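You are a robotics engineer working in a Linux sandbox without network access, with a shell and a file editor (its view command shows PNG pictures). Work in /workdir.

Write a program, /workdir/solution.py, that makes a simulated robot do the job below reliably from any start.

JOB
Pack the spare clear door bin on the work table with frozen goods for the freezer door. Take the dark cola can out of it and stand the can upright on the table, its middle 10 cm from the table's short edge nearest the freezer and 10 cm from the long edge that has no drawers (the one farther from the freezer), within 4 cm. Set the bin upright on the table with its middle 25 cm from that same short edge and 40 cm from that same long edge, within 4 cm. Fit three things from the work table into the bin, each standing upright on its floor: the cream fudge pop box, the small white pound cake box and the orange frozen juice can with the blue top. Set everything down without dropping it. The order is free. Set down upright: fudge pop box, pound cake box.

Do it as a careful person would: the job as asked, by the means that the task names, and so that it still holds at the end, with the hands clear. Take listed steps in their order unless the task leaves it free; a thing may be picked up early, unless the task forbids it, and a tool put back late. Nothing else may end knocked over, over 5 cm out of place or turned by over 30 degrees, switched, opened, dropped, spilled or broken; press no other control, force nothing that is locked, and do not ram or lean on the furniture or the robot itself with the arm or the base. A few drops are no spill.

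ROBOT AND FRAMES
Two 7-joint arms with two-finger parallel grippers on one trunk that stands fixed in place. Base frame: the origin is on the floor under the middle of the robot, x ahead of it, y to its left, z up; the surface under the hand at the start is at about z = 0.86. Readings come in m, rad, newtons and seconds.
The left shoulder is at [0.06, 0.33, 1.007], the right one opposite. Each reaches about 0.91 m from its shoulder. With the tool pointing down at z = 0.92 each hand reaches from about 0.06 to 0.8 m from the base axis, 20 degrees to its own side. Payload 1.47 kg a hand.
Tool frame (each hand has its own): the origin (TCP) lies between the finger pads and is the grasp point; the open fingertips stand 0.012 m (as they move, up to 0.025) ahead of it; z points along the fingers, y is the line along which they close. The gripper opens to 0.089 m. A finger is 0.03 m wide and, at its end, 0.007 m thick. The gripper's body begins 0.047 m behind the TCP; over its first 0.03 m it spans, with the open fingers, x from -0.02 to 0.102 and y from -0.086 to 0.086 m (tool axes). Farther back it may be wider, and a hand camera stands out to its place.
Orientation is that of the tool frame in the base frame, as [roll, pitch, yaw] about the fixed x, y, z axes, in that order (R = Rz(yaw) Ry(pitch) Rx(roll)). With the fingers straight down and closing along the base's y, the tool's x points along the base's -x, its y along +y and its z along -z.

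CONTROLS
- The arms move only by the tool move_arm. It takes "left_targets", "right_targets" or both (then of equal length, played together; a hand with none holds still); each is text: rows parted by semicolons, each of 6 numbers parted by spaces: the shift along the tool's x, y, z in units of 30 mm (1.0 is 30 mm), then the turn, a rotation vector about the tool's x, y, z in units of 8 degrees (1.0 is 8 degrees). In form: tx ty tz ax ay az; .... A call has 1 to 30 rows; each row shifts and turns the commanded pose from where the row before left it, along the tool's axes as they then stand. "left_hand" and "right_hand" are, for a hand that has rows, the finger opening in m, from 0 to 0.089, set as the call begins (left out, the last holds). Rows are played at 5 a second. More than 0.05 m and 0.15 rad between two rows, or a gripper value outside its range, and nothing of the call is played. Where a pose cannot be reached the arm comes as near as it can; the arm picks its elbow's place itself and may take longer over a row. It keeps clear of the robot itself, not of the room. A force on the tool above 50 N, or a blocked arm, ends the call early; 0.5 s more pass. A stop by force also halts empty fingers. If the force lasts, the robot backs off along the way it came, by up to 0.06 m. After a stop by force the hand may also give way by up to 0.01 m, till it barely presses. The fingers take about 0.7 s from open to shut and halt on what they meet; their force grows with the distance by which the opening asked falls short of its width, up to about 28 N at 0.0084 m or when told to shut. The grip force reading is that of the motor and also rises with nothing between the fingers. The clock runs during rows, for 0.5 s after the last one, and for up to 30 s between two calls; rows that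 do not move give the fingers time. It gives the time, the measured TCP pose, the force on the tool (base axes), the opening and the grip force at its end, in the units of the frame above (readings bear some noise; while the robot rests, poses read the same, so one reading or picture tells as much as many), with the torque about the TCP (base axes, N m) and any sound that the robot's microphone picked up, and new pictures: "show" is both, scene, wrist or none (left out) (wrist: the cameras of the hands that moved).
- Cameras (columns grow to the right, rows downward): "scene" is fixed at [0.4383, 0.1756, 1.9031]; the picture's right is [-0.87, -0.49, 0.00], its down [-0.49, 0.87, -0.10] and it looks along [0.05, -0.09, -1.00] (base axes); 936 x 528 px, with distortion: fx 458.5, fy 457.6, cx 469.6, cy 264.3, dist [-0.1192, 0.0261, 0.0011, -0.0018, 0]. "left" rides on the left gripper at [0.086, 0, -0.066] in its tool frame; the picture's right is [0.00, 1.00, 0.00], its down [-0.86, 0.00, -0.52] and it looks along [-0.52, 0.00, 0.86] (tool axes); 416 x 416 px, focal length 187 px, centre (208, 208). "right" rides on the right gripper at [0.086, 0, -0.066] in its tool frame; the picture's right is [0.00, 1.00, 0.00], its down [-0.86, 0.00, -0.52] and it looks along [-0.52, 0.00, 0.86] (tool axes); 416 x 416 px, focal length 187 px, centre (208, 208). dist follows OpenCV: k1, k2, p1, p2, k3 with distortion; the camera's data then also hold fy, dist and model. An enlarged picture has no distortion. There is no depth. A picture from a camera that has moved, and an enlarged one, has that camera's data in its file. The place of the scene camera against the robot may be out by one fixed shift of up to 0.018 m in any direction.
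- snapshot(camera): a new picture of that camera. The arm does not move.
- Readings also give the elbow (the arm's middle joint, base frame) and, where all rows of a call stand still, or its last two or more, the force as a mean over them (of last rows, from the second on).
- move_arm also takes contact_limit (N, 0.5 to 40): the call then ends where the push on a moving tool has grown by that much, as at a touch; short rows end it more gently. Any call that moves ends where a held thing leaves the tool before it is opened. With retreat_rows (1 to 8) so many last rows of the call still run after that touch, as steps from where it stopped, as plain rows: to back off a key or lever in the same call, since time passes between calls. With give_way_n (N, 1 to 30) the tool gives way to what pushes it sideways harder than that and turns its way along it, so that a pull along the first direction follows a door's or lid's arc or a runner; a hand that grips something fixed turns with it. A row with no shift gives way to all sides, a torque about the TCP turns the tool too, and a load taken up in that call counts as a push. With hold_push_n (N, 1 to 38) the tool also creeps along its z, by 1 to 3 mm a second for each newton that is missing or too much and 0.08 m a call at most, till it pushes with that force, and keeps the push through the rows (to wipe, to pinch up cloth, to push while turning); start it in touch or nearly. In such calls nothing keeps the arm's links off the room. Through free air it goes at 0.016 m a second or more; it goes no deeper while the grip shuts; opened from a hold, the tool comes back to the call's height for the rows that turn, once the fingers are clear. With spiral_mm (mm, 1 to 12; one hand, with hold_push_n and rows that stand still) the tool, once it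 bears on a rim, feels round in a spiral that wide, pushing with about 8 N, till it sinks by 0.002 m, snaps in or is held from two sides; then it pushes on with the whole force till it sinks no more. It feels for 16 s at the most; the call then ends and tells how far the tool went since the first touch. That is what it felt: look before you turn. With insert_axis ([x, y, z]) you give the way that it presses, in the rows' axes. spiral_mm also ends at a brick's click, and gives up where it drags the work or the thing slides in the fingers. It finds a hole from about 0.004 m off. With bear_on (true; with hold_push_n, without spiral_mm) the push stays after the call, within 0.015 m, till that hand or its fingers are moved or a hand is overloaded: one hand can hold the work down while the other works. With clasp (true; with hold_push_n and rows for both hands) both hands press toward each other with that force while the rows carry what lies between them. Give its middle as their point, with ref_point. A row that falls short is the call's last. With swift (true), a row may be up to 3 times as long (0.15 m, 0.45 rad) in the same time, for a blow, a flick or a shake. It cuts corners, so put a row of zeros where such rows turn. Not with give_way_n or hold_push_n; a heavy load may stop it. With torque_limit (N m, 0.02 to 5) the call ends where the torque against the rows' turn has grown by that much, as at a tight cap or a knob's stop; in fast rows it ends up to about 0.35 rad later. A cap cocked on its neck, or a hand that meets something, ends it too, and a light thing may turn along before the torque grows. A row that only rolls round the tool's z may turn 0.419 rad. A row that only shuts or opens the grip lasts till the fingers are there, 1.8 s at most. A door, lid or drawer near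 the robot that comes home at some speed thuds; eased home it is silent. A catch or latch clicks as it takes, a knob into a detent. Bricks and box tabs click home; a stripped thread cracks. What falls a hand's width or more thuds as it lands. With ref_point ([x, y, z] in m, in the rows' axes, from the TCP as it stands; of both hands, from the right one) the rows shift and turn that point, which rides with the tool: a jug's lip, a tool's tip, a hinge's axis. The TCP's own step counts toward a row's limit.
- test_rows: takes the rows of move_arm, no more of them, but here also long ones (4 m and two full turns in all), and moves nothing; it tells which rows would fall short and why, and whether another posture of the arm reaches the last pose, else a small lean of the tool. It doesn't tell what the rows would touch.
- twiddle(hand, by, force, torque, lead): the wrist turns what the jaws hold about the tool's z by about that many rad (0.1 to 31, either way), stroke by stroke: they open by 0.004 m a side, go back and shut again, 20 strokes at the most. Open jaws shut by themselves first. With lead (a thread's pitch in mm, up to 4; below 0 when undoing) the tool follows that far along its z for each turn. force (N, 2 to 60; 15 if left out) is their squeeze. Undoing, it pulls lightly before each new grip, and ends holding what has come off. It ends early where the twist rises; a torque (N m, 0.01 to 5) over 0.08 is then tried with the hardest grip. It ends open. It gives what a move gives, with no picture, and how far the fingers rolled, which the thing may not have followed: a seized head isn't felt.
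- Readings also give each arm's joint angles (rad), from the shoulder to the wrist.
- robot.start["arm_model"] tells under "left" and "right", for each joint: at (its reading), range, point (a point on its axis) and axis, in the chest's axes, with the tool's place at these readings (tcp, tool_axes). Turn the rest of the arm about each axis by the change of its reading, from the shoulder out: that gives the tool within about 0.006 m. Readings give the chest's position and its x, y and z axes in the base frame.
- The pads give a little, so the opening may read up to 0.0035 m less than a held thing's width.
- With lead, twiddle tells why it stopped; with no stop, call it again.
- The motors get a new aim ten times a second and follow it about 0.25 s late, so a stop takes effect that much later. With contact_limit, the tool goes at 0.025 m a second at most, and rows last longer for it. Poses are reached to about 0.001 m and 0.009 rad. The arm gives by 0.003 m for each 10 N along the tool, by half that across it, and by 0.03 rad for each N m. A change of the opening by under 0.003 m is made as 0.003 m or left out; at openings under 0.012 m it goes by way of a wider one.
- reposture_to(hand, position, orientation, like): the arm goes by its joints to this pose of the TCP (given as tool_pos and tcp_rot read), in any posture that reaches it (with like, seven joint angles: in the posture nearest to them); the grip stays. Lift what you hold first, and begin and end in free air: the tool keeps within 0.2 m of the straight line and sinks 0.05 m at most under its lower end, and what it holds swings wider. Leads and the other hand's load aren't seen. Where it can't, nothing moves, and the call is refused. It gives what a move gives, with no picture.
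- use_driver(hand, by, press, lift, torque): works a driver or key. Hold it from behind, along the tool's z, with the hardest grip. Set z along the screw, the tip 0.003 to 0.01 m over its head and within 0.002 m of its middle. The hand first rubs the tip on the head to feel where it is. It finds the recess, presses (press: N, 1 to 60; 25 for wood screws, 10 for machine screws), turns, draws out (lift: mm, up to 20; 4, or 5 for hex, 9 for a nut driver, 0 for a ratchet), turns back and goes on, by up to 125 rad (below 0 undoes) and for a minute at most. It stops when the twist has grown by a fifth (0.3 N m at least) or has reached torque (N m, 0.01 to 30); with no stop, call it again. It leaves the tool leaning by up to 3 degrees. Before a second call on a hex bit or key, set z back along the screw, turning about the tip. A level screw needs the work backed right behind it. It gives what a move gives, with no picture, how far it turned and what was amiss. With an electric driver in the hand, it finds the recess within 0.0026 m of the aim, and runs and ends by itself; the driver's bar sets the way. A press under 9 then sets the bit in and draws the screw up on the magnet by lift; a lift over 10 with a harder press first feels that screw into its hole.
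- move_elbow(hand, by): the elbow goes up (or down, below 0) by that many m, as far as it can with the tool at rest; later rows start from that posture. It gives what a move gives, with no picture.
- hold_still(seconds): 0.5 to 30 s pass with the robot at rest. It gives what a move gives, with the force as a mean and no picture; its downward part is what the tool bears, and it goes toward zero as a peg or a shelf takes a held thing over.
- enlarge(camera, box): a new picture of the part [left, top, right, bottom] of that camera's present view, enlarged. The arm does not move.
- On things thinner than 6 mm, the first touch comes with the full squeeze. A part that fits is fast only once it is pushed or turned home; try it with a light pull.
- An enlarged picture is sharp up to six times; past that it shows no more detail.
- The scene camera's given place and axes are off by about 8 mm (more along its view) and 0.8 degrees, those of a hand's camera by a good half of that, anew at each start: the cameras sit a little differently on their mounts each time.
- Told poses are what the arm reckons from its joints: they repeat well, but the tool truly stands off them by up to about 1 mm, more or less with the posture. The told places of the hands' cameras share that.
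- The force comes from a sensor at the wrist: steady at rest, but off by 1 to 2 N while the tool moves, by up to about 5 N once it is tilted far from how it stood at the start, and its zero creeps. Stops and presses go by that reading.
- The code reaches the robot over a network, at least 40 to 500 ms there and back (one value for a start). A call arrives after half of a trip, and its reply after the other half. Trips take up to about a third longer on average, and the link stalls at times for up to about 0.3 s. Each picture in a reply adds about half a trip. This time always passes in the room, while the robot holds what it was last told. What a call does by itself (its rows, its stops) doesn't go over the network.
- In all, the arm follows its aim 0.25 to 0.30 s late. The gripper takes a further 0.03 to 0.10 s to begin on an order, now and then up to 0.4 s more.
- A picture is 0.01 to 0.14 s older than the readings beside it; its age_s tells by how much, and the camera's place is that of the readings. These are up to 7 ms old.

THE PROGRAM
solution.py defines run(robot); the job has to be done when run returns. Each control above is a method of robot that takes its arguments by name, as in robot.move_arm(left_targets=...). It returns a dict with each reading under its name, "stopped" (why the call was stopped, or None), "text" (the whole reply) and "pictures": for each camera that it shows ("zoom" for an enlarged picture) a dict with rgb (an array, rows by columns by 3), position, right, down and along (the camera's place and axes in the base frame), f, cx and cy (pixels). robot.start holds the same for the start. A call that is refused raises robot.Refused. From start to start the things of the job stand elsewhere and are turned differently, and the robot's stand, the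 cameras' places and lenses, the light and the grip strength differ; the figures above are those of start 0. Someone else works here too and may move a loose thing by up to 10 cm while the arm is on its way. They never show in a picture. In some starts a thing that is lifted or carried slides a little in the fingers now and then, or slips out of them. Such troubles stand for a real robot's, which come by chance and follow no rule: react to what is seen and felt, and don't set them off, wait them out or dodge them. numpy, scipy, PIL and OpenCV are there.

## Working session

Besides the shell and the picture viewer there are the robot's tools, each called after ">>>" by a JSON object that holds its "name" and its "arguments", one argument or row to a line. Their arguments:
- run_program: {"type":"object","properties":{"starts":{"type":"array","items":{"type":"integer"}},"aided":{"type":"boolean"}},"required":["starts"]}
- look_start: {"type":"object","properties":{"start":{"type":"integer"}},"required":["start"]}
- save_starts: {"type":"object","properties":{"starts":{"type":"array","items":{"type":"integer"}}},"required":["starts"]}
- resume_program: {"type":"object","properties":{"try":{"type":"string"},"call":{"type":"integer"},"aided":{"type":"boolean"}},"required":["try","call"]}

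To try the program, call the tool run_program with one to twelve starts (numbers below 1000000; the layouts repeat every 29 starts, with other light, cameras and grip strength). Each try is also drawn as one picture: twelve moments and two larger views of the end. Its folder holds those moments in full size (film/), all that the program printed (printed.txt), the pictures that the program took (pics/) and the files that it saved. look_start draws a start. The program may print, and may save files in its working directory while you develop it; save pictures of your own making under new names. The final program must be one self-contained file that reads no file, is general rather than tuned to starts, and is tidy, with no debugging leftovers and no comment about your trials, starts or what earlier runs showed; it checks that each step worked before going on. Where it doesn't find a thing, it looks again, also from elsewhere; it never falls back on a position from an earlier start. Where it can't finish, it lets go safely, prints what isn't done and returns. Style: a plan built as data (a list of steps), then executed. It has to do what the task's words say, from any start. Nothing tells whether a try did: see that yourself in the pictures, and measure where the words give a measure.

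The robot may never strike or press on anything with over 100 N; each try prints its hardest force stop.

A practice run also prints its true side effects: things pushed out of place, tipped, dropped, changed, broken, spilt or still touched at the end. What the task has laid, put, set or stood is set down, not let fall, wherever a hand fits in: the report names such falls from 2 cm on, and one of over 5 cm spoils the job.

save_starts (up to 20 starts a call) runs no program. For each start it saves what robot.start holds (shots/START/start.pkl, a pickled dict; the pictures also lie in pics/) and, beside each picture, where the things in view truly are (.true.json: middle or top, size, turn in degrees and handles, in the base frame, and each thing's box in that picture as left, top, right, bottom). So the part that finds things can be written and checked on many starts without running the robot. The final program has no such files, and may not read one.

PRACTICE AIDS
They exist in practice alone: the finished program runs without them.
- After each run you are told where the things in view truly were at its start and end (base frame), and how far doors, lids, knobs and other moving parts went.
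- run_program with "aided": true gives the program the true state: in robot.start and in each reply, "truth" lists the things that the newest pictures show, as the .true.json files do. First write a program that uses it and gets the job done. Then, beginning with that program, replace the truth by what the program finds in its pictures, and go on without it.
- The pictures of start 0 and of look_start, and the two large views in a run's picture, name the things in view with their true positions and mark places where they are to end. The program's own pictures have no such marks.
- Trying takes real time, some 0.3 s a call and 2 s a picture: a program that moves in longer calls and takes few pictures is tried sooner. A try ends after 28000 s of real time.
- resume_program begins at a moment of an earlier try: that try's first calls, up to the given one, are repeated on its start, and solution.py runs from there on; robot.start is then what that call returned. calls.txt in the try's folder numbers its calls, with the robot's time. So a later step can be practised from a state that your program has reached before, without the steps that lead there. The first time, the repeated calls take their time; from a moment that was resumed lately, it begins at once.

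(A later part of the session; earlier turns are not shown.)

>>> {"name": "run_program", "arguments": {
  "starts": [50,51,52,53,54,55,56,57,59,62,64,78],
  "aided": true
}}

```text
start 50: the program ran to its end; ended at 291 s after 177 calls; force stops 0; side effects: none; picture: runs/047_start50/film.png
truly, at the start (base frame, m): drink can middle [0.644, 0.2, 0.921], turned 90.0 degrees; work table top [0.9, 0.2, 0.86], turned 90.0 degrees; door bin middle [0.646, 0.2, 0.908], turned 90.0 degrees; fudge pop box middle [0.604, -0.088, 0.922], turned -13.0 degrees; spare door bin top [0.644, 0.2, 0.863], turned 90.0 degrees; pound cake box middle [0.775, 0.567, 0.922], turned 143.0 degrees; frozen juice can middle [0.297, 0.399, 0.915], turned -95.0 degrees
truly, at the end (base frame, m): drink can middle [0.302, -0.1, 0.917], turned 90.0 degrees; work table top [0.9, 0.2, 0.86], turned 90.0 degrees; door bin middle [0.453, 0.201, 0.908], turned 91.0 degrees; fudge pop box middle [0.48, 0.207, 0.926], turned -89.0 degrees; spare door bin top [0.45, 0.201, 0.863], turned 91.0 degrees; pound cake box middle [0.418, 0.147, 0.926], turned 90.0 degrees; frozen juice can middle [0.418, 0.26, 0.919], turned -95.0 degrees

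start 51: the program ran to its end; ended at 358 s after 197 calls; force stops 0; side effects: none; picture: runs/047_start51/film.png
truly, at the start (base frame, m): drink can middle [0.56, 0.144, 0.921], turned 90.0 degrees; work table top [0.9, 0.1, 0.86], turned 90.0 degrees; door bin middle [0.562, 0.144, 0.908], turned 90.0 degrees; fudge pop box middle [0.534, -0.221, 0.922], turned -31.0 degrees; spare door bin top [0.56, 0.144, 0.863], turned 90.0 degrees; pound cake box middle [0.405, 0.445, 0.922], turned -16.0 degrees; frozen juice can middle [0.284, 0.226, 0.915], turned 13.0 degrees; chicken bite box middle [0.84, -0.146, 0.995], turned 176.0 degrees
truly, at the end (base frame, m): drink can middle [0.302, -0.2, 0.917], turned 90.0 degrees; work table top [0.9, 0.1, 0.86], turned 90.0 degrees; door bin middle [0.454, 0.099, 0.908], turned 91.0 degrees; fudge pop box middle [0.483, 0.11, 0.926], turned 91.0 degrees; spare door bin top [0.452, 0.099, 0.863], turned 91.0 degrees; pound cake box middle [0.42, 0.044, 0.926], turned -89.0 degrees; frozen juice can middle [0.42, 0.157, 0.919], turned 13.0 degrees
truly, parts that move: cloth drawer slides from 0 (shut) to 360 (open) mm: -0 at the start, -0 to -0 on the way, -0 at the end

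start 52: the program ran to its end; ended at 353 s after 216 calls; force stops 0; side effects: none; picture: runs/047_start52/film.png
truly, at the start (base frame, m): drink can middle [0.56, 0.16, 0.921], turned 90.0 degrees; work table top [0.9, 0.1, 0.86], turned 90.0 degrees; door bin middle [0.562, 0.16, 0.908], turned 90.0 degrees; fudge pop box middle [0.467, -0.183, 0.922], turned -152.0 degrees; spare door bin top [0.56, 0.16, 0.863], turned 90.0 degrees; pound cake box middle [0.365, 0.333, 0.922], turned 67.0 degrees; frozen juice can middle [0.339, 0.427, 0.915], turned -90.0 degrees
truly, at the end (base frame, m): drink can middle [0.301, -0.2, 0.917], turned 113.0 degrees; work table top [0.9, 0.1, 0.86], turned 90.0 degrees; door bin middle [0.452, 0.101, 0.908], turned 90.0 degrees; fudge pop box middle [0.48, 0.107, 0.926], turned -90.0 degrees; spare door bin top [0.45, 0.101, 0.863], turned 90.0 degrees; pound cake box middle [0.416, 0.046, 0.926], turned 90.0 degrees; frozen juice can middle [0.418, 0.159, 0.919], turned -40.0 degrees
truly, parts that move: cloth drawer slides from 0 (shut) to 360 (open) mm: -0 at the start, -0 to -0 on the way, -0 at the end

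start 53: the program ran to its end; ended at 578 s after 384 calls; force stops 0; side effects: cake broken; picture: runs/047_start53/film.png
truly, at the start (base frame, m): drink can middle [0.61, 0.042, 0.921], turned 90.0 degrees; work table top [0.95, 0.1, 0.86], turned 90.0 degrees; door bin middle [0.612, 0.042, 0.908], turned 90.0 degrees; fudge pop box middle [0.681, -0.234, 0.922], turned -14.0 degrees; spare door bin top [0.61, 0.042, 0.863], turned 90.0 degrees; pound cake box middle [0.447, 0.44, 0.922], turned -96.0 degrees; frozen juice can middle [0.498, 0.349, 0.915], turned -179.0 degrees
truly, at the end (base frame, m): drink can middle [0.35, -0.201, 0.917], turned 90.0 degrees; work table top [0.95, 0.1, 0.86], turned 90.0 degrees; door bin middle [0.502, 0.1, 0.908], turned 90.0 degrees; fudge pop box middle [0.532, 0.111, 0.926], turned 90.0 degrees; spare door bin top [0.5, 0.1, 0.863], turned 90.0 degrees; pound cake box middle [0.467, 0.044, 0.926], turned -90.0 degrees; frozen juice can middle [0.469, 0.155, 0.919], turned 159.0 degrees
truly, parts that move: cloth drawer slides from 0 (shut) to 360 (open) mm: -0 at the start, -0 to -0 on the way, -0 at the end
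Setback: the pound cake box could not be set down

start 54: the program ran to its end; ended at 346 s after 190 calls; force stops 0; side effects: none; picture: runs/047_start54/film.png
truly, at the start (base frame, m): drink can middle [0.67, 0.1, 0.921], turned 90.0 degrees; work table top [0.95, 0.1, 0.86], turned 90.0 degrees; door bin middle [0.672, 0.1, 0.908], turned 90.0 degrees; fudge pop box middle [0.62, -0.215, 0.922], turned -32.0 degrees; spare door bin top [0.67, 0.1, 0.863], turned 90.0 degrees; pound cake box middle [0.772, 0.38, 0.922], turned -112.0 degrees; frozen juice can middle [0.316, 0.433, 0.915], turned 173.0 degrees
truly, at the end (base frame, m): drink can middle [0.35, -0.2, 0.917], turned 90.0 degrees; work table top [0.95, 0.1, 0.86], turned 90.0 degrees; door bin middle [0.501, 0.098, 0.908], turned 90.0 degrees; fudge pop box middle [0.53, 0.106, 0.926], turned 90.0 degrees; spare door bin top [0.499, 0.098, 0.863], turned 90.0 degrees; pound cake box middle [0.465, 0.043, 0.926], turned -90.0 degrees; frozen juice can middle [0.467, 0.155, 0.919], turned 171.0 degrees
truly, parts that move: cloth drawer slides from 0 (shut) to 360 (open) mm: -0 at the start, -0 to -0 on the way, -0 at the end

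start 55: the program ran to its end; ended at 312 s after 178 calls; force stops 0; side effects: none; picture: runs/047_start55/film.png
truly, at the start (base frame, m): drink can middle [0.706, 0.1, 0.921], turned 90.0 degrees; work table top [0.95, 0.1, 0.86], turned 90.0 degrees; door bin middle [0.708, 0.1, 0.908], turned 90.0 degrees; fudge pop box middle [0.605, -0.134, 0.922], turned -177.0 degrees; spare door bin top [0.706, 0.1, 0.863], turned 90.0 degrees; pound cake box middle [0.592, 0.323, 0.922], turned 85.0 degrees; frozen juice can middle [0.478, 0.316, 0.915], turned -178.0 degrees
truly, at the end (base frame, m): drink can middle [0.348, -0.202, 0.917], turned 68.0 degrees; work table top [0.95, 0.1, 0.86], turned 90.0 degrees; door bin middle [0.499, 0.1, 0.908], turned 90.0 degrees; fudge pop box middle [0.527, 0.107, 0.926], turned -90.0 degrees; pound cake box middle [0.464, 0.045, 0.926], turned 90.0 degrees; frozen juice can middle [0.466, 0.157, 0.919], turned -177.0 degrees
truly, parts that move: cloth drawer slides from 0 (shut) to 360 (open) mm: -0 at the start, -0 to -0 on the way, -0 at the end

start 56: the program ran to its end; ended at 340 s after 180 calls; force stops 0; side effects: none; picture: runs/047_start56/film.png
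truly, at the start (base frame, m): drink can middle [0.601, 0.1, 0.921], turned 90.0 degrees; work table top [0.9, 0.1, 0.86], turned 90.0 degrees; door bin middle [0.603, 0.1, 0.908], turned 90.0 degrees; fudge pop box middle [0.582, -0.157, 0.922], turned -61.0 degrees; spare door bin top [0.601, 0.1, 0.863], turned 90.0 degrees; pound cake box middle [0.72, 0.411, 0.922], turned -123.0 degrees; frozen juice can middle [0.254, 0.409, 0.915], turned -85.0 degrees
truly, at the end (base frame, m): drink can middle [0.3, -0.198, 0.917], turned 90.0 degrees; work table top [0.9, 0.1, 0.86], turned 90.0 degrees; door bin middle [0.452, 0.1, 0.908], turned 90.0 degrees; fudge pop box middle [0.478, 0.107, 0.926], turned -89.0 degrees; spare door bin top [0.449, 0.1, 0.863], turned 90.0 degrees; pound cake box middle [0.415, 0.047, 0.926], turned -90.0 degrees; frozen juice can middle [0.418, 0.158, 0.919], turned -84.0 degrees
truly, parts that move: cloth drawer slides from 0 (shut) to 360 (open) mm: -0 at the start, -0 to -0 on the way, -0 at the end

start 57: the program ran to its end; ended at 310 s after 176 calls; force stops 0; side effects: none; picture: runs/047_start57/film.png
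truly, at the start (base frame, m): drink can middle [0.61, 0.135, 0.921], turned 90.0 degrees; work table top [0.95, 0.1, 0.86], turned 90.0 degrees; door bin middle [0.612, 0.135, 0.908], turned 90.0 degrees; fudge pop box middle [0.6, -0.189, 0.922], turned -179.0 degrees; spare door bin top [0.61, 0.135, 0.863], turned 90.0 degrees; pound cake box middle [0.813, 0.332, 0.922], turned 61.0 degrees; frozen juice can middle [0.361, 0.472, 0.915], turned -178.0 degrees
truly, at the end (base frame, m): drink can middle [0.35, -0.199, 0.917], turned 158.0 degrees; work table top [0.95, 0.1, 0.86], turned 90.0 degrees; door bin middle [0.503, 0.103, 0.908], turned 90.0 degrees; fudge pop box middle [0.53, 0.112, 0.926], turned -89.0 degrees; spare door bin top [0.501, 0.103, 0.863], turned 90.0 degrees; pound cake box middle [0.466, 0.051, 0.926], turned 89.0 degrees; frozen juice can middle [0.469, 0.161, 0.919], turned -179.0 degrees
truly, parts that move: cloth drawer slides from 0 (shut) to 360 (open) mm: -0 at the start, -0 to -0 on the way, -0 at the end

start 59: the program ran to its end; ended at 330 s after 193 calls; force stops 0; side effects: none; picture: runs/047_start59/film.png
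truly, at the start (base frame, m): drink can middle [0.641, 0.1, 0.921], turned 90.0 degrees; work table top [0.9, 0.1, 0.86], turned 90.0 degrees; door bin middle [0.643, 0.1, 0.908], turned 90.0 degrees; fudge pop box middle [0.7, -0.17, 0.922], turned 159.0 degrees; spare door bin top [0.641, 0.1, 0.863], turned 90.0 degrees; pound cake box middle [0.418, 0.334, 0.922], turned 47.0 degrees; frozen juice can middle [0.543, 0.431, 0.915], turned -89.0 degrees
truly, at the end (base frame, m): drink can middle [0.301, -0.201, 0.917], turned 112.0 degrees; work table top [0.9, 0.1, 0.86], turned 90.0 degrees; door bin middle [0.451, 0.1, 0.908], turned 90.0 degrees; fudge pop box middle [0.479, 0.111, 0.926], turned -90.0 degrees; spare door bin top [0.448, 0.1, 0.863], turned 90.0 degrees; pound cake box middle [0.414, 0.045, 0.926], turned 90.0 degrees; frozen juice can middle [0.417, 0.158, 0.919], turned -90.0 degrees
truly, parts that move: cloth drawer slides from 0 (shut) to 360 (open) mm: -0 at the start, -0 to -0 on the way, -0 at the end; kitchen scale tare button slides from 0 (shut) to 2 (open) mm: -0 at the start, -0 to -0 on the way, -0 at the end

start 62: the program ran to its end; ended at 546 s after 315 calls; force stops 0; side effects: none; picture: runs/047_start62/film.png
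truly, at the start (base frame, m): drink can middle [0.56, 0.034, 0.921], turned 90.0 degrees; work table top [0.9, 0.1, 0.86], turned 90.0 degrees; door bin middle [0.563, 0.034, 0.908], turned 90.0 degrees; fudge pop box middle [0.609, -0.192, 0.922], turned 27.0 degrees; spare door bin top [0.56, 0.034, 0.863], turned 90.0 degrees; pound cake box middle [0.697, 0.38, 0.897], turned 50.0 degrees; frozen juice can middle [0.547, 0.431, 0.915], turned 98.0 degrees
truly, at the end (base frame, m): drink can middle [0.301, -0.201, 0.917], turned 89.0 degrees; work table top [0.9, 0.1, 0.86], turned 90.0 degrees; door bin middle [0.45, 0.1, 0.908], turned 90.0 degrees; fudge pop box middle [0.477, 0.104, 0.926], turned 90.0 degrees; spare door bin top [0.447, 0.1, 0.863], turned 90.0 degrees; pound cake box middle [0.417, 0.044, 0.926], turned -90.0 degrees; frozen juice can middle [0.416, 0.156, 0.919], turned 98.0 degrees
truly, parts that move: cloth drawer slides from 0 (shut) to 360 (open) mm: -0 at the start, -0 to -0 on the way, -0 at the end

start 64: the program ran to its end; ended at 458 s after 310 calls; force stops 0; side effects: none; picture: runs/047_start64/film.png
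truly, at the start (base frame, m): drink can middle [0.56, 0.033, 0.921], turned 90.0 degrees; work table top [0.9, 0.1, 0.86], turned 90.0 degrees; door bin middle [0.562, 0.033, 0.908], turned 90.0 degrees; fudge pop box middle [0.53, -0.241, 0.922], turned -10.0 degrees; spare door bin top [0.56, 0.033, 0.863], turned 90.0 degrees; pound cake box middle [0.684, 0.34, 0.922], turned 19.0 degrees; frozen juice can middle [0.627, 0.296, 0.891], turned -164.0 degrees
truly, at the end (base frame, m): drink can middle [0.302, -0.202, 0.917], turned 90.0 degrees; work table top [0.9, 0.1, 0.86], turned 90.0 degrees; door bin middle [0.451, 0.1, 0.908], turned 90.0 degrees; fudge pop box middle [0.478, 0.106, 0.926], turned 90.0 degrees; spare door bin top [0.448, 0.1, 0.863], turned 90.0 degrees; pound cake box middle [0.417, 0.045, 0.926], turned 90.0 degrees; frozen juice can middle [0.416, 0.158, 0.919], turned 122.0 degrees
truly, parts that move: cloth drawer slides from 0 (shut) to 360 (open) mm: -0 at the start, -0 to -0 on the way, -0 at the end

start 78: the program ran to its end; ended at 344 s after 194 calls; force stops 0; side effects: none; picture: runs/047_start78/film.png
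truly, at the start (base frame, m): drink can middle [0.56, 0.204, 0.921], turned 90.0 degrees; work table top [0.9, 0.15, 0.86], turned 90.0 degrees; door bin middle [0.562, 0.204, 0.908], turned 90.0 degrees; fudge pop box middle [0.491, -0.114, 0.922], turned 101.0 degrees; spare door bin top [0.56, 0.204, 0.863], turned 90.0 degrees; pound cake box middle [0.475, 0.512, 0.922], turned 85.0 degrees; frozen juice can middle [0.352, 0.399, 0.915], turned 178.0 degrees
truly, at the end (base frame, m): drink can middle [0.303, -0.152, 0.917], turned 90.0 degrees; work table top [0.9, 0.15, 0.86], turned 90.0 degrees; door bin middle [0.453, 0.151, 0.908], turned 90.0 degrees; fudge pop box middle [0.481, 0.152, 0.926], turned 90.0 degrees; spare door bin top [0.45, 0.151, 0.863], turned 90.0 degrees; pound cake box middle [0.417, 0.096, 0.926], turned 90.0 degrees; frozen juice can middle [0.419, 0.209, 0.919], turned 178.0 degrees
truly, parts that move: cloth drawer slides from 0 (shut) to 360 (open) mm: -0 at the start, -0 to -0 on the way, -0 at the end
```

```bash
cd /workdir; ls; wc -l src/*.py; cat runs/047_start53/log.txt | head -300
```

```text
build.sh
dev
pics
runs
shots
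solution.py
src
start0
truth.py
  125 src/10_head.py
  176 src/20_arm.py
  348 src/30_shapes.py
  302 src/40_vision.py
   22 src/45_eye.py
  191 src/50_bench.py
  178 src/60_plan.py
  285 src/70_work.py
  135 src/80_job.py
 1762 total
 26  44.4 locate door bin True err [ 0.1  1.   0.  -0.2] tilt 0/0 0.41/741 0.40/741 0.40/740 0.40/740 4.4s
 26  44.4 locate frozen juice can True err [0.2 1.8 0.5 0. ] tilt 0/0 0.85/316 0.33/43 0.28/145 0.22/313 2.6s
 26  44.4 locate cola can True err [ 0.9 -0.3 -0.5  0. ] tilt 0/0 0.76/410 0.37/84 0.36/110 0.35/112 2.8s
 26  44.4 locate fudge pop box True err [ 1.1 -1.6  0.5  0.4] tilt 0/0 0.84/325 0.52/315 0.49/285 0.47/363 3.4s
 26  44.4 locate pound cake box True err [-0.1  2.8  0.5 -0.5] tilt 0/0 0.89/190 0.52/33 0.43/46 0.38/170 3.4s
 26  44.4 PLAN cola can right [0.611, 0.042, 0.95, 3.142, -0.2] w 0.065 to [0.351, -0.201, 0.947, 3.142, -0.2] GOAL 0.9s
 31  74.3 locate cola can True err [ 1.  -1.5 -0.5  0. ] tilt 0/0 0.79/98 0.73/98 0.32/15 0.30/23 0.7s
 36  85.2 plan cola can right [0.611, 0.041, 0.95, 3.146, -0.2] w 0.065 to [0.351, -0.201, 0.947, 3.142, -0.2] GOAL 0.1s
 41  94.2 load cola can slid [-0.5  0.   0.3] -0 deg err [-0.6 -0.1  0.2  0. ] tilt 0/0  0.71/52 w 0.0661 20.7N
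 41  94.2 plan cola can right [0.351, -0.201, 0.972, 3.142, -0.2] w 0.065 to [0.351, -0.201, 0.947, 3.142, -0.202] GOAL 0.1s
 47 102.5    touch [-1.3 -0.  12.1] [ 0.1 -0.1 -2.5]
 54 108.7 refit cola can True err [ 0.6 -1.   0.5  0. ] tilt 0/0 0.76/103
 54 108.7 PLAN door bin left [0.545, 0.043, 0.944, 1.567, 0.0] w 0.0025 to [0.436, 0.099, 0.944, 1.571, 0.0] GOAL 0.1s
 60 118.7 locate door bin True err [-0.3 -1.2  0.   0. ] tilt 0/0 0.68/142 0.68/142 0.68/142 0.68/142 2.0s
 65 129.7 plan door bin left [0.545, 0.041, 0.944, 1.571, -0.0] w 0.0025 to [0.436, 0.099, 0.944, 1.571, 0.0] GOAL 0.1s
 69 133.5 load door bin slid [-1.5  0.1  0.6] -1 deg err [-0.1 -0.5  0.7  0. ] tilt 0/1  0.46/109 w 0.0036 18.9N
 69 133.5 plan door bin left [0.436, 0.099, 0.969, 1.571, 0.0] w 0.0025 to [0.436, 0.098, 0.945, 1.57, -0.009] GOAL 0.1s
 74 140.6    touch [-0.8 -0.5 12.4] [-0.2  0.1 -2. ]
 79 145.0 refit door bin True err [ 0.3 -0.8  0.  -0.1] tilt 0/0 0.50/171 0.48/172 0.36/174 0.35/168
 79 145.0 PLAN frozen juice can left [0.498, 0.351, 0.943, 2.749, 0.0] w 0.064 to [0.467, 0.157, 0.946, 3.142, 0.0] GOAL 0.7s
 80 149.0    TRUTH frozen juice can [0.498, 0.349, 0.915] -179.0 -> [0.571, 0.313, 0.915] -178.0 tilt 0
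 82 149.0 locate frozen juice can True err [1.4 1.1 0.5 0. ] tilt 0/0 0.91/56 0.39/120 0.23/74 0.23/74 0.5s
 84 149.0 locate frozen juice can True err [1.4 1.  0.5 0. ] tilt 0/0 0.98/71 0.98/71 0.18/82 0.17/52 0.5s
 84 149.0 PLAN frozen juice can left [0.572, 0.314, 0.943, 3.534, 0.0] w 0.064 to [0.467, 0.157, 0.946, 3.142, 0.0] GOAL 0.6s
 89 153.8 locate frozen juice can True err [1.  1.5 0.5 0. ] tilt 0/0 0.89/93 0.89/92 0.29/7 0.12/58 0.5s
 94 164.3 plan frozen juice can left [0.572, 0.314, 0.943, 3.552, -0.0] w 0.064 to [0.467, 0.157, 0.946, 3.142, 0.0] GOAL 0.0s
 98 169.6 refit door bin True err [ 1.  -0.7  0.   0. ] tilt 0/0 0.86/47 0.56/156 0.56/156 0.56/156
 98 169.6 load frozen juice can slid [-1.6 -0.1 -1.3] 1 deg err [0.5 1.1 0.8 0. ] tilt 1/0   w 0.0628 20.8N
 98 169.6 plan frozen juice can left [0.485, 0.157, 1.065, 3.142, 0.0] w 0.064 to [0.47, 0.157, 0.945, 3.142, 0.015] GOAL 0.0s
103 182.2    touch [ 2.5 -1.2 13.3] [ 0.2  0.1 -2.9]
110 188.5 refit frozen juice can True err [ 1.   1.1 -0.5  0. ] tilt 0/0 0.90/92
110 188.5 refit door bin True err [ 0.8 -1.   0.  -0.1] tilt 0/0 0.46/137 0.45/137 0.43/137 0.29/139
110 188.5 PLAN pound cake box left [0.447, 0.443, 0.957, 3.029, 0.0] w 0.075 to [0.467, 0.045, 0.96, 3.139, 0.0] GOAL 0.2s
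115 191.6 locate pound cake box True err [ 0.4  1.5  0.5 -0.9] tilt 0/0 0.90/67 0.90/67 0.38/77 0.34/67 0.6s
119 201.2    STOP move_arm stopped in row 1 (left hand): the held thing left the tool; the commanded pose is now the  []
122 205.3    STOP move_arm stopped in row 1 (left hand): the held thing left the tool; the commanded pose is now the  []
123 206.2    squeezed 0.0644 2.5
131 217.7    touch [0.4 0.1 3.6] [-0.2  0.  -2.5]
131 217.7    TEST pound cake box 2.3N slid -0 lack 0.16
138 225.5    STOP move_arm stopped in row 1 (left hand): the held thing left the tool; the commanded pose is now the  []
140 228.1    squeezed 0.0641 3.4
148 239.5    touch [-0.1  0.2  4.3] [-0.1  0.  -2.7]
148 239.5    TEST pound cake box 2.7N slid 0 lack 0.09
156 252.0    STOP move_arm stopped in row 1 (left hand): the held thing left the tool; the commanded pose is now the  []
157 253.1    STOP move_arm stopped in row 1 (left hand): the held thing left the tool; the commanded pose is now the  []
157 253.1    squeezed 0.0632 6.4
158 254.2    STOP move_arm stopped in row 1 (left hand): the held thing left the tool; the commanded pose is now the  []
165 263.4    touch [ 0.4  0.  17.4] [0.2 0.  0.1]
165 263.4    TEST pound cake box 4.1N slid 13 lack 0.09
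172 272.6    STOP move_arm stopped in row 1 (left hand): the held thing left the tool; the commanded pose is now the  []
173 273.9    STOP move_arm stopped in row 1 (left hand): the held thing left the tool; the commanded pose is now the  []
174 274.8    STOP move_arm stopped in row 1 (left hand): the held thing left the tool; the commanded pose is now the  []
174 274.8    squeezed 0.0635 7.3
175 275.9    STOP move_arm stopped in row 1 (left hand): the held thing left the tool; the commanded pose is now the  []
182 285.1    touch [ 0.2  0.2 17. ] [0.  0.3 0.1]
182 285.1    TEST pound cake box 2.9N slid 13 lack 0.09
188 292.5    STOP move_arm stopped in row 1 (left hand): the held thing left the tool; the commanded pose is now the  []
189 293.9    STOP move_arm stopped in row 1 (left hand): the held thing left the tool; the commanded pose is now the  []
190 295.4    STOP move_arm stopped in row 1 (left hand): the held thing left the tool; the commanded pose is now the  []
192 297.7    squeezed 0.0632 0.5
193 299.6    STOP move_arm stopped in row 1 (left hand): the held thing left the tool; the commanded pose is now the  []
200 309.0    touch [ 0.2 -0.2 18.5] [ 0.1 -0.1 -2.1]
200 309.0    TEST pound cake box 2.4N slid 15 lack 0.14
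208 319.2    STOP move_arm stopped in row 1 (left hand): the held thing left the tool; the commanded pose is now the  []
210 322.0    squeezed 0.0592 4.1
211 322.9    STOP move_arm stopped in row 1 (left hand): the held thing left the tool; the commanded pose is now the  []
218 332.1    touch [ 0.3  0.3 15. ] [0.2 0.  0. ]
218 332.1    TEST pound cake box 3.3N slid 11 lack 0.09
218 332.1 plan pound cake box left [0.448, 0.442, 0.968, 3.022, -0.0] w 0.075 to [0.467, 0.045, 0.96, 3.139, 0.0] GOAL 0.1s
222 339.1 refit door bin True err [ 0.6 -0.8  0.  -0.2] tilt 0/0 0.69/37 0.59/115 0.54/115 0.44/114
222 339.1 load pound cake box slid [ 4.  -0.1 -4.5] 1 deg err [ 0.4  1.  16.2 -0.2] tilt 0/0   w 0.0592 2.1N
222 339.1 plan pound cake box left [0.479, 0.045, 1.079, 3.139, 0.0] w 0.075 to [0.463, 0.045, 0.956, 3.138, 0.011] GOAL 0.1s
224 347.1    touch [-0.8 -0.2  1.5] [-0.2  0.  -2.5]
227 350.6 refit door bin True err [ 0.5 -0.9  0.  -0.3] tilt 0/0 0.70/37 0.46/119 0.44/119 0.37/117
227 350.6 load pound cake box slid [-0.1 -0.1 -0.9] -0 deg err [-0.4  1.8 17.2 -0.3] tilt 0/0   w 0.0592 2.7N
227 350.6 plan pound cake box left [0.474, 0.045, 1.079, 3.137, 0.014] w 0.075 to [0.463, 0.045, 0.955, 3.137, 0.006] GOAL 0.1s
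229 358.7    touch [-0.4 -0.   2.1] [-0.4 -0.1 -2.2]
232 362.1 refit door bin True err [ 0.6 -0.9  0.  -0.3] tilt 0/0 0.75/37 0.49/118 0.45/118 0.36/116
232 362.1 load pound cake box slid [ 0.2 -0.1 -0.3] -0 deg err [-0.2  1.7 16.1 -0.3] tilt 0/0   w 0.0592 2.5N
232 362.1 plan pound cake box left [0.474, 0.045, 1.079, 3.137, 0.005] w 0.075 to [0.463, 0.045, 0.954, 3.137, 0.005] GOAL 0.1s
234 370.2    touch [-0.7 -0.2  2.4] [-0.4 -0.2 -1.9]
237 373.7 refit door bin True err [ 0.5 -1.   0.  -0.3] tilt 0/0 0.75/37 0.49/119 0.48/119 0.37/116
237 373.7 load pound cake box slid [-0.1 -0.1 -0. ] -0 deg err [-0.3  1.  17.6 -0.4] tilt 0/0   w 0.0592 2.8N
237 373.7 plan pound cake box left [0.474, 0.045, 1.079, 3.137, 0.005] w 0.075 to [0.462, 0.045, 0.954, 3.139, 0.002] GOAL 0.1s
239 382.0    touch [0.6 0.2 2.4] [-0.3  0.2 -1.9]
242 385.4 refit door bin True err [ 0.7 -1.   0.  -0.3] tilt 0/0 0.78/37 0.44/118 0.43/118 0.38/116
242 385.4 load pound cake box slid [ 0.2 -0.   0.3] 0 deg err [ 0.2  1.1 17.  -0.4] tilt 0/0   w 0.0592 2.2N
242 385.4 plan pound cake box left [0.475, 0.045, 1.079, 3.137, 0.007] w 0.075 to [0.406, 0.32, 0.952, 3.142, 0.004] spot 0.1s
246 392.1 load pound cake box slid [ 0.7 -0.  -0.4] -0 deg err [ 0.8  1.2 16.8  0.1] tilt 0/0  0.75/36 w 0.0592 2.0N
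246 392.1 plan pound cake box left [0.406, 0.32, 0.977, 3.142, 0.004] w 0.075 to [0.405, 0.32, 0.951, 3.142, 0.002] spot 0.0s
248 395.1    touch [-1.6 -0.   1.6] [ 0.  -0.1 -2.2]
251 396.3 load pound cake box slid [ 0.1 -0.1 -0.5] -0 deg err [ 0.1  1.  16.8  0.1] tilt 0/0  0.78/36 w 0.0592 1.9N
251 396.3 SETBACK in deliver the pound cake box could not be set down
252 398.3    touch [-0.2  0.1 27. ] [-0.4  0.  -2.5]
257 402.1 refit pound cake box True err [ 0.4  4.3  0.5 -0.2] tilt 0/0 0.77/63
257 402.1 PLAN pound cake box left [0.408, 0.323, 0.957, 3.138, 0.0] w 0.075 to [0.467, 0.045, 0.96, 3.136, -0.0] GOAL 0.2s
262 403.7 locate pound cake box True err [0.4 4.2 0.5 0.1] tilt 0/0 0.78/63 0.76/63 0.40/77 0.36/76 0.6s
270 417.9    squeezed 0.0628 2.2
278 427.5    STOP move_arm stopped in row 1 (left hand): the held thing left the tool; the commanded pose is now the  []
278 427.5    touch [ 0.3  0.4 15.5] [-1.2  0.5  1.3]
278 427.5    TEST pound cake box 1.3N slid 12 lack 0.25
287 437.5    squeezed 0.0616 1.8
295 447.1    STOP move_arm stopped in row 1 (left hand): the held thing left the tool; the commanded pose is now the  []
295 447.1    touch [ 0.2  0.4 15.5] [-1.1 -0.3 -0.5]
295 447.1    TEST pound cake box 1.6N slid 12 lack 0.25
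305 459.4    squeezed 0.0592 2.9
313 470.9    touch [0.2 0.4 4.7] [-0.4  0.  -2.4]
313 470.9    TEST pound cake box 2.6N slid 1 lack 0.09
321 480.8    STOP move_arm stopped in row 1 (left hand): the held thing left the tool; the commanded pose is now the  []
323 483.1    squeezed 0.0589 3.1
324 484.5    STOP move_arm stopped in row 1 (left hand): the held thing left the tool; the commanded pose is now the  []
331 494.5    touch [ 0.1 -0.2  4.6] [-0.3  0.  -0.2]
331 494.5    TEST pound cake box 2.4N slid 1 lack 0.14
331 494.5 plan pound cake box left [0.408, 0.323, 0.958, 3.144, -0.003] w 0.075 to [0.467, 0.045, 0.96, 3.136, -0.0] GOAL 0.1s
335 501.5 refit door bin True err [ 0.9 -0.8  0.  -0.3] tilt 0/0 0.86/43 0.51/118 0.51/118 0.49/118
335 501.5 load pound cake box slid [-1.1 -0.2  1.2] -0 deg err [-0.2  0.7 -0.7 -0. ] tilt 0/0   w 0.0589 2.8N
335 501.5 plan pound cake box left [0.479, 0.045, 1.079, 3.136, -0.0] w 0.075 to [0.468, 0.045, 0.961, 3.137, -0.001] GOAL 0.1s
340 513.8    touch [ 0.4 -0.3 12. ] [ 0.  -0.2 -0.2]
345 518.0 refit pound cake box True err [ 0.1  4.2 -0.5 -0.5] tilt 0/0 0.70/58
345 518.0 refit door bin True err [ 0.4 -1.   0.  -0.2] tilt 0/0 0.52/113 0.52/112 0.35/110 0.34/105
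345 518.0 refit frozen juice can True err [ 1.1  2.7 -0.5  0. ] tilt 0/0 0.86/56
345 518.0 PLAN fudge pop box right [0.682, -0.236, 0.957, 2.905, 0.0] w 0.05 to [0.531, 0.107, 0.96, 4.709, 0.0] GOAL 0.4s
351 525.5 locate fudge pop box True err [ 1.7 -1.3  0.5  0.2] tilt 0/0 0.72/83 0.72/83 0.50/69 0.44/57 0.7s
357 537.9    squeezed 0.0481 9.0
365 549.2    touch [-1.8 -1.8  3.8] [-0.5  0.  -5.1]
365 549.2    TEST fudge pop box 8.5N slid -0 lack 0.00
365 549.2 plan fudge pop box right [0.681, -0.237, 0.957, 2.906, 0.005] w 0.05 to [0.531, 0.107, 0.96, 4.709, 0.0] GOAL 0.2s
369 555.9 refit door bin True err [0.2 1.3 0.  0.2] tilt 0/0 0.68/40 0.66/43 0.52/21 0.41/46
369 555.9 load fudge pop box slid [-0.1  0.1 -0.8] 0 deg err [ 0.  -0.7  0.6  0.3] tilt 0/0   w 0.0475 8.9N
369 555.9 plan fudge pop box right [0.536, 0.107, 1.045, 4.709, 0.0] w 0.05 to [0.531, 0.109, 0.959, 4.715, 0.0] GOAL 0.1s
374 566.2    touch [ 2.   1.3 13. ] [-0.3  0.1 -5.4]
379 570.4 refit fudge pop box True err [ 1.4 -0.4 -0.5  0.1] tilt 0/0 0.84/76
379 570.4 refit door bin True err [0.5 1.3 0.  0. ] tilt 0/0 0.71/13 0.66/54 0.35/55 0.27/44
379 570.4 refit frozen juice can True err [ 0.9 -0.4 -0.5  0. ] tilt 0/0 0.94/82
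379 570.4 refit pound cake box True err [ 0.7 -4.7 -0.5 -0. ] tilt 0/0 0.69/36
384 576.8 refit door bin True err [-0.   0.3  0.   0. ] tilt 0/0 0.55/144 0.54/145 0.37/149 0.36/117
384 576.8 refit frozen juice can True err [ 0.8  0.  -0.5  0. ] tilt 0/0 0.86/153
384 576.8 refit cola can True err [-0.3 -2.2  0.5  0. ] tilt 0/0 0.68/183
384 576.8 refit fudge pop box True err [ 1.2  0.2 -0.5 -0.1] tilt 0/0 0.78/196
384 576.8 refit pound cake box True err [ 0.6 -0.6 -0.5 -0.4] tilt 0/0 0.83/108
```

```bash
cd /workdir; cat src/70_work.py
```

```text
# ------------------------------------------------------------------- working

SURVEY = {'left': np.array([(0.48, 0.22, 1.22, 1.5 * PI, -0.25), (0.58, 0.30, 1.22, PI, -0.6),
                            (0.36, 0.33, 1.22, PI, -0.45), (0.46, 0.42, 1.22, 0.5 * PI, -0.25)]),
          'right': np.array([(0.42, -0.06, 1.20, 0.5 * PI, -0.2), (0.55, -0.10, 1.24, PI, -0.6),
                             (0.36, -0.12, 1.22, PI, -0.45), (0.44, -0.22, 1.22, 1.5 * PI, -0.25)])}
# Each further survey is made from other places.
SURVEY_SHIFTS = np.array([(0, 0, 0, 0, 0), (0.04, 0.02, 0.02, 0, 0), (-0.03, 0.04, -0.02, 0, 0.1)])
# Out of the other arm's way, with the camera on the middle of the table.
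REST = {'left': np.array([0.5, 0.48, 1.22, 1.5 * PI, 0.25]), 'right': np.array([0.44, -0.32, 1.22, 0.5 * PI, 0.25])}
MOST_FIRMNESS = 1.6


class Worker:
    """Moves things about the table with either hand, checking each move by sight and touch."""

    def __init__(self, robot):
        self.bench = Bench()
        self.arms = [Arm(robot, side, self.bench.from_freezer) for side in REST]
        self.cameras = {arm: Camera(arm) for arm in self.arms}
        self.survey_shifts, self.reserved = cycle(SURVEY_SHIFTS), []

    def partner(self, arm):
        return self.arms[1 - self.arms.index(arm)]

    def relief(self, arm, without=()):
        """What an arm has to keep clear of, with the other one at rest."""
        partner = self.partner(arm)
        return self.bench.relief(without, [solid + UP for solid in partner.outline(REST[partner.side])])

    # ---- moving with empty hands

    def get_ready(self):
        """Bring both arms, high over the table, into the elbow-up posture."""
        for arm in self.arms:
            arm.raise_elbow()
            start = arm.aim[:3, 3]
            ends = np.linspace(start, [max(start[0], 0.38), start[1], 1.2], 7)[1:]
            arm.play([frame(end, arm.aim[:3, :3]) for end in ends], OPEN)
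            arm.swing_to(np.array([0.4, arm.outside * 0.33, 1.22, PI, 0]))

    def travel(self, arm, pose, opening=OPEN):
        way = find_route(arm, arm.pose, arm.unwound(pose), gripper_points(OPEN), self.relief(arm))
        if way is None:
            raise Setback(f'{arm.side} arm: no clear way')
        arm.go(*way, opening=opening)

    def rest(self, arm):
        if np.abs(arm.pose - REST[arm.side]).max() > 0.02:
            self.travel(arm, REST[arm.side])

    def withdraw(self, arm):
        """Draw the opened fingers up, out from among the things, and open them wide."""
        pose, top = arm.pose, max(thing.top for thing in self.bench.others(None))
        for lean in (0, 0.3, 0.7):
            end = backed(pose, lean * 0.1)
            end[2] = max(pose[2], top + 0.05)
            if arm.reaches([pose, end]):
                break
        arm.glide([end], step=0.02)
        arm.set_fingers(OPEN)

    # ---- seeing

    def survey(self):
        """Views from all over the table, for each hand's camera."""
        views, shift = {arm: [] for arm in self.arms}, next(self.survey_shifts)
        if self.bench.ground is None:
            self.get_ready()
        for arm in self.arms:
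            poses = [pose for pose in SURVEY[arm.side] + shift if arm.reaches([pose])]
            if self.bench.ground is not None:
                self.rest(self.partner(arm))
                self.travel(arm, poses[0])
            for pose in (*poses, REST[arm.side]):
                arm.swing_to(pose)
                views[arm].append(self.cameras[arm].look())
        return views

    def take_stock(self):
        """Look the table over and find everything; the first time, also calibrate the cameras."""
        views = self.survey()
        if self.bench.corner is None:
            for arm, mount in calibrate(views).items():
                self.cameras[arm].mount = mount
        views = sum(views.values(), [])
        self.bench.find_table(views)
        for thing in self.bench.things.values():
            if not self.bench.locate(thing, views):
                thing.place = None
        self.bench.map_clutter(views)

    def inspect(self):
        """With the hands clear, confirm where each thing stands; failing that, take stock."""
        for arm in self.arms:
            self.rest(arm)
        views = [camera.look() for camera in self.cameras.values()]
        packed = np.vstack([thing.hull for thing in self.bench.others(None)])
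        views += [camera.look_closely(packed) for camera in self.cameras.values()]
        if not all(self.bench.refit(thing, views) for thing in self.bench.others(None)):
            self.take_stock()

    def search(self, thing, arm, views):
        """Look for a thing near its last place, if need be again with both cameras wide."""
        return (self.bench.locate(thing, views, within=NEARBY) or
                self.bench.locate(thing, self.look_twice(arm), within=NEARBY))

    def find_again(self, thing, arm, views):
        """Find a thing near its last place; if it is not there, or has fallen over, take stock."""
        up = thing.place[2, :3]
        if not self.search(thing, arm, views) or thing.place[2, :3] @ up < 0.9:
            thing.place = None
            self.take_stock()
            raise Setback(f'the {thing.name} was not as expected')

    def look_twice(self, arm, points=None):
        """A view from the working hand and one from the resting hand, enlarged round the points if any are given."""
        other = self.cameras[self.partner(arm)]
        views = [self.cameras[arm].look(), other.look() if points is None else other.look_closely(points)]
        views[1].hide_hand(arm.tool, arm.opening)
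        return views

    def look_at_load(self, thing, hold, into_bin):
        """See how the thing now sits in the fingers and, if it is bound for the bin, whether that is found."""
        arm, bin_ = hold.arm, self.bench.bin
        tool = arm.tool
        points = outward(tool @ hold.held, thing.corners)
        if into_bin:
            points = np.vstack([points, bin_.hull])
        views = self.look_twice(arm, points)
        thing.place = tool @ hold.held
        self.bench.locate_held(thing, views, tool, arm.opening)
        hold.held = np.linalg.inv(tool) @ thing.place
        return not into_bin or self.bench.refit(bin_, views) or self.search(bin_, arm, views)

    # ---- choosing

    def free_spots(self, thing):
        """Places on the table where a thing can wait, handy to the arm that is nearer to the bin."""
        bin_at, now_at = self.bench.bin.place[:3, 3], thing.place[:3, 3]
        shoulder = min((arm.shoulder for arm in self.arms), key=lambda at: np.linalg.norm(at - bin_at))
        relief, radius = self.bench.relief([thing], self.reserved), np.linalg.norm(thing.half)
        spots = level_grid(SEARCH_AREA, TABLE_Z, 0.03).reshape(-1, 3)
        spots = spots[self.bench.inland(spots) > radius]
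        awkward = np.maximum(abs(np.linalg.norm((spots - shoulder)[:, :2], axis=1) - 0.4) - 0.07, 0)
        spots = spots[(np.linalg.norm(spots - now_at, axis=1) + 4 * awkward).argsort()]
        disc = np.vstack([ring(share * radius, 0.025) for share in (0.3, 0.6, 1)])
        return list(islice((spot for spot in spots if relief.room(spot + disc) >= 0.022), 0, 60, 4))

    def transfers(self, thing, goals, hold):
        """Tries, in order of preference, at a transfer to one of the goals or else to a free spot."""
        arms, bench = [hold.arm] if hold else self.arms, self.bench
        reliefs = {arm: self.relief(arm, [thing]) for arm in arms}
        if riders := bench.riders(thing):
            lane = bench.relief([thing, *riders])
            yield find_pull(thing, find_holds(thing, UP, arms, riders), goals[0], reliefs, lane)
            return
        for up in (UP, thing.resting_side):
            holds = [hold] if hold else find_holds(thing, up, arms)
            waits = ([Goal(spot, up=up)] for spot in self.free_spots(thing))
            for options in chain([goals] if up is UP else [], waits):
                yield find_transfer(thing, holds, options, reliefs)

    def choose(self, thing, goals, hold=None):
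        """The best transfer that there is, with the hold given or a new one."""
        transfer = next(filter(None, self.transfers(thing, goals, hold)), None)
        if transfer is None:
            raise NoWay(f'no way was found to move the {thing.name}')
        return transfer

    # ---- handling

    def bring(self, thing, goals):
        """Move a thing to a goal, or else to a free spot from which that is easier.

        goals() gives the goals as things then stand, and may give none.  The
        bin is pulled rather than lifted if something stands in it.
        """
        hold = self.approach(thing, goals)
        try:
            self.take(thing, hold)
            if self.bench.riders(thing):
                hold.arm.feel_to(hold.arm.unwound(goals()[0].landings(thing, hold.held))[0], 20)
            else:
                self.deliver(thing, hold, goals)
        finally:
            self.let_go(thing, hold)

    def approach(self, thing, goals):
        """Bring a hand over the thing and see it from there; return the hold that it is to take."""
        for _ in range(4):
            hold = self.choose(thing, goals()).hold
            arm, planned = hold.arm, {one: one.hull for one in self.bench.others(None)}
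            self.rest(self.partner(arm))
            self.travel(arm, hold.hover, hold.opening)
            self.bench.notice_moves(self.look_twice(arm))
            self.find_again(thing, arm, self.look_twice(arm, thing.hull))
            if all(np.abs(one.hull - hull).max() < 0.007 for one, hull in planned.items()):
                grip = arm.unwound(hand_pose(thing.place @ np.linalg.inv(hold.held)))
                return replace(hold, grip=grip, hover=hold.hover + grip - hold.grip, room=1.0)
        raise Setback(f'the {thing.name} does not stay in place')

    def take(self, thing, hold):
        """Shut the fingers on the thing; on a soft one, no harder than it takes to hold it."""
        arm, firmness = hold.arm, 1.0
        arm.go(hold.hover)
        while True:
            if arm.feel_to(hold.grip, 5):
                raise Setback(f'the hand met something on its way to the {thing.name}')
            arm.squeeze(thing.bites(hold.width, firmness))
            lack = thing.sure_force and self.test_hold(thing, hold)
            if not lack or firmness + lack > MOST_FIRMNESS:
                break
            firmness += lack
            arm.set_fingers(hold.width + RELEASE)
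        if not arm.holds(hold.width):
            raise Setback(f'the fingers missed the {thing.name}')
        hold.taken = True

    def test_hold(self, thing, hold):
        """Pluck the thing just off its base and feel the way back; tell how much firmer the grip has to be."""
        arm = hold.arm
        arm.play([tool_frame(raised(hold.grip, 0.012))])
        share = arm.settled_grip_force() / thing.sure_force
        arm.feel_to(raised(hold.grip, -0.004), 1.5, step=0.002)
        slid = arm.tool[2, 3] - hold.grip[2] > 0.0035
        return float(np.clip(0.6 - 0.52 * share, 0.09, 0.25)) if slid or share < 1 else 0.0

    def deliver(self, thing, hold, goals, tries=7):
        """Carry the held thing over a goal, look, and lower it until it stands."""
        arm, seen = hold.arm, False
        for attempt in range(tries):
            wanted = goals() if attempt < tries - 2 else []
            hold.grip = arm.pose
            transfer = self.choose(thing, wanted, hold)
            with suppress(Loosened):
                if not seen or np.abs((transfer.way[-1] - arm.pose) * [1, 1, 0.3, 0.1, 0.1]).max() > 0.012:
                    arm.go(transfer.way[0], step=0.009)
                    arm.go(*transfer.way[1:], step=0.025)
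                elif self.lower(thing, transfer):
                    return
            if not arm.holds(hold.width):
                raise Setback(f'the {thing.name} slipped out of the fingers')
            into_bin = thing is not self.bench.bin and self.bench.in_bin(transfer.goal.foot)
            if not self.look_at_load(thing, hold, into_bin):
                goals = list
            seen, hold.inertia = True, 0.5
        raise Setback(f'the {thing.name} could not be set down')

    def lower(self, thing, transfer):
        """Feel the way down until the thing stands; if something is in the way, go back up."""
        arm, landing = transfer.hold.arm, transfer.landing
        above, *descent = transfer.goal.descent(landing, max(arm.pose[2], transfer.way[-1][2]) - landing[2])
        arm.go(above, step=0.015)
        free = not any(arm.feel_to(waypoint, 3) for waypoint in descent)
        if free and arm.feel_to(raised(landing, -0.012), 2, step=0.002):
            return True
        if arm.holds(transfer.hold.width):
            arm.go(raised(arm.pose, above[2] - arm.pose[2]), step=0.009)
        return False

    def let_go(self, thing, hold):
        """Open the hand, with the thing borne by what is under it; withdraw and see how things stand."""
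        arm, bench = hold.arm, self.bench
        place = arm.tool @ hold.held
        gripping = arm.holds(hold.width)
        height = outward(place, thing.corners)[:, 2].min() - TABLE_Z
        if gripping and height > 0.02:
            arm.feel_to(raised(arm.pose, -height - 0.01), 2)
        if gripping or height > 0.02:
            bench.put(thing, bench.settled(thing, levelled(arm.tool @ hold.held, thing.side_up(place))))
        if gripping and isinstance(thing, Can):  # a short dip frees the pads from under a lid's lip
            arm.set_fingers(arm.opening + FINGER_STEP)
            arm.feel_to(raised(arm.pose, -0.003), 3)
        arm.set_fingers(max(arm.opening, hold.width + RELEASE + 0.01 * (thing is bench.bin)))
        self.withdraw(arm)
        views = self.look_twice(arm, np.vstack([one.hull for one in (thing, bench.bin)]))
        if not (gripping and bench.refit(thing, views)):
            self.find_again(thing, arm, views)
        if bench.in_bin(thing.place[:3, 3]):
            for other in (bench.bin, *bench.riders(bench.bin)):
                if other is not thing:
                    bench.refit(other, views)
```

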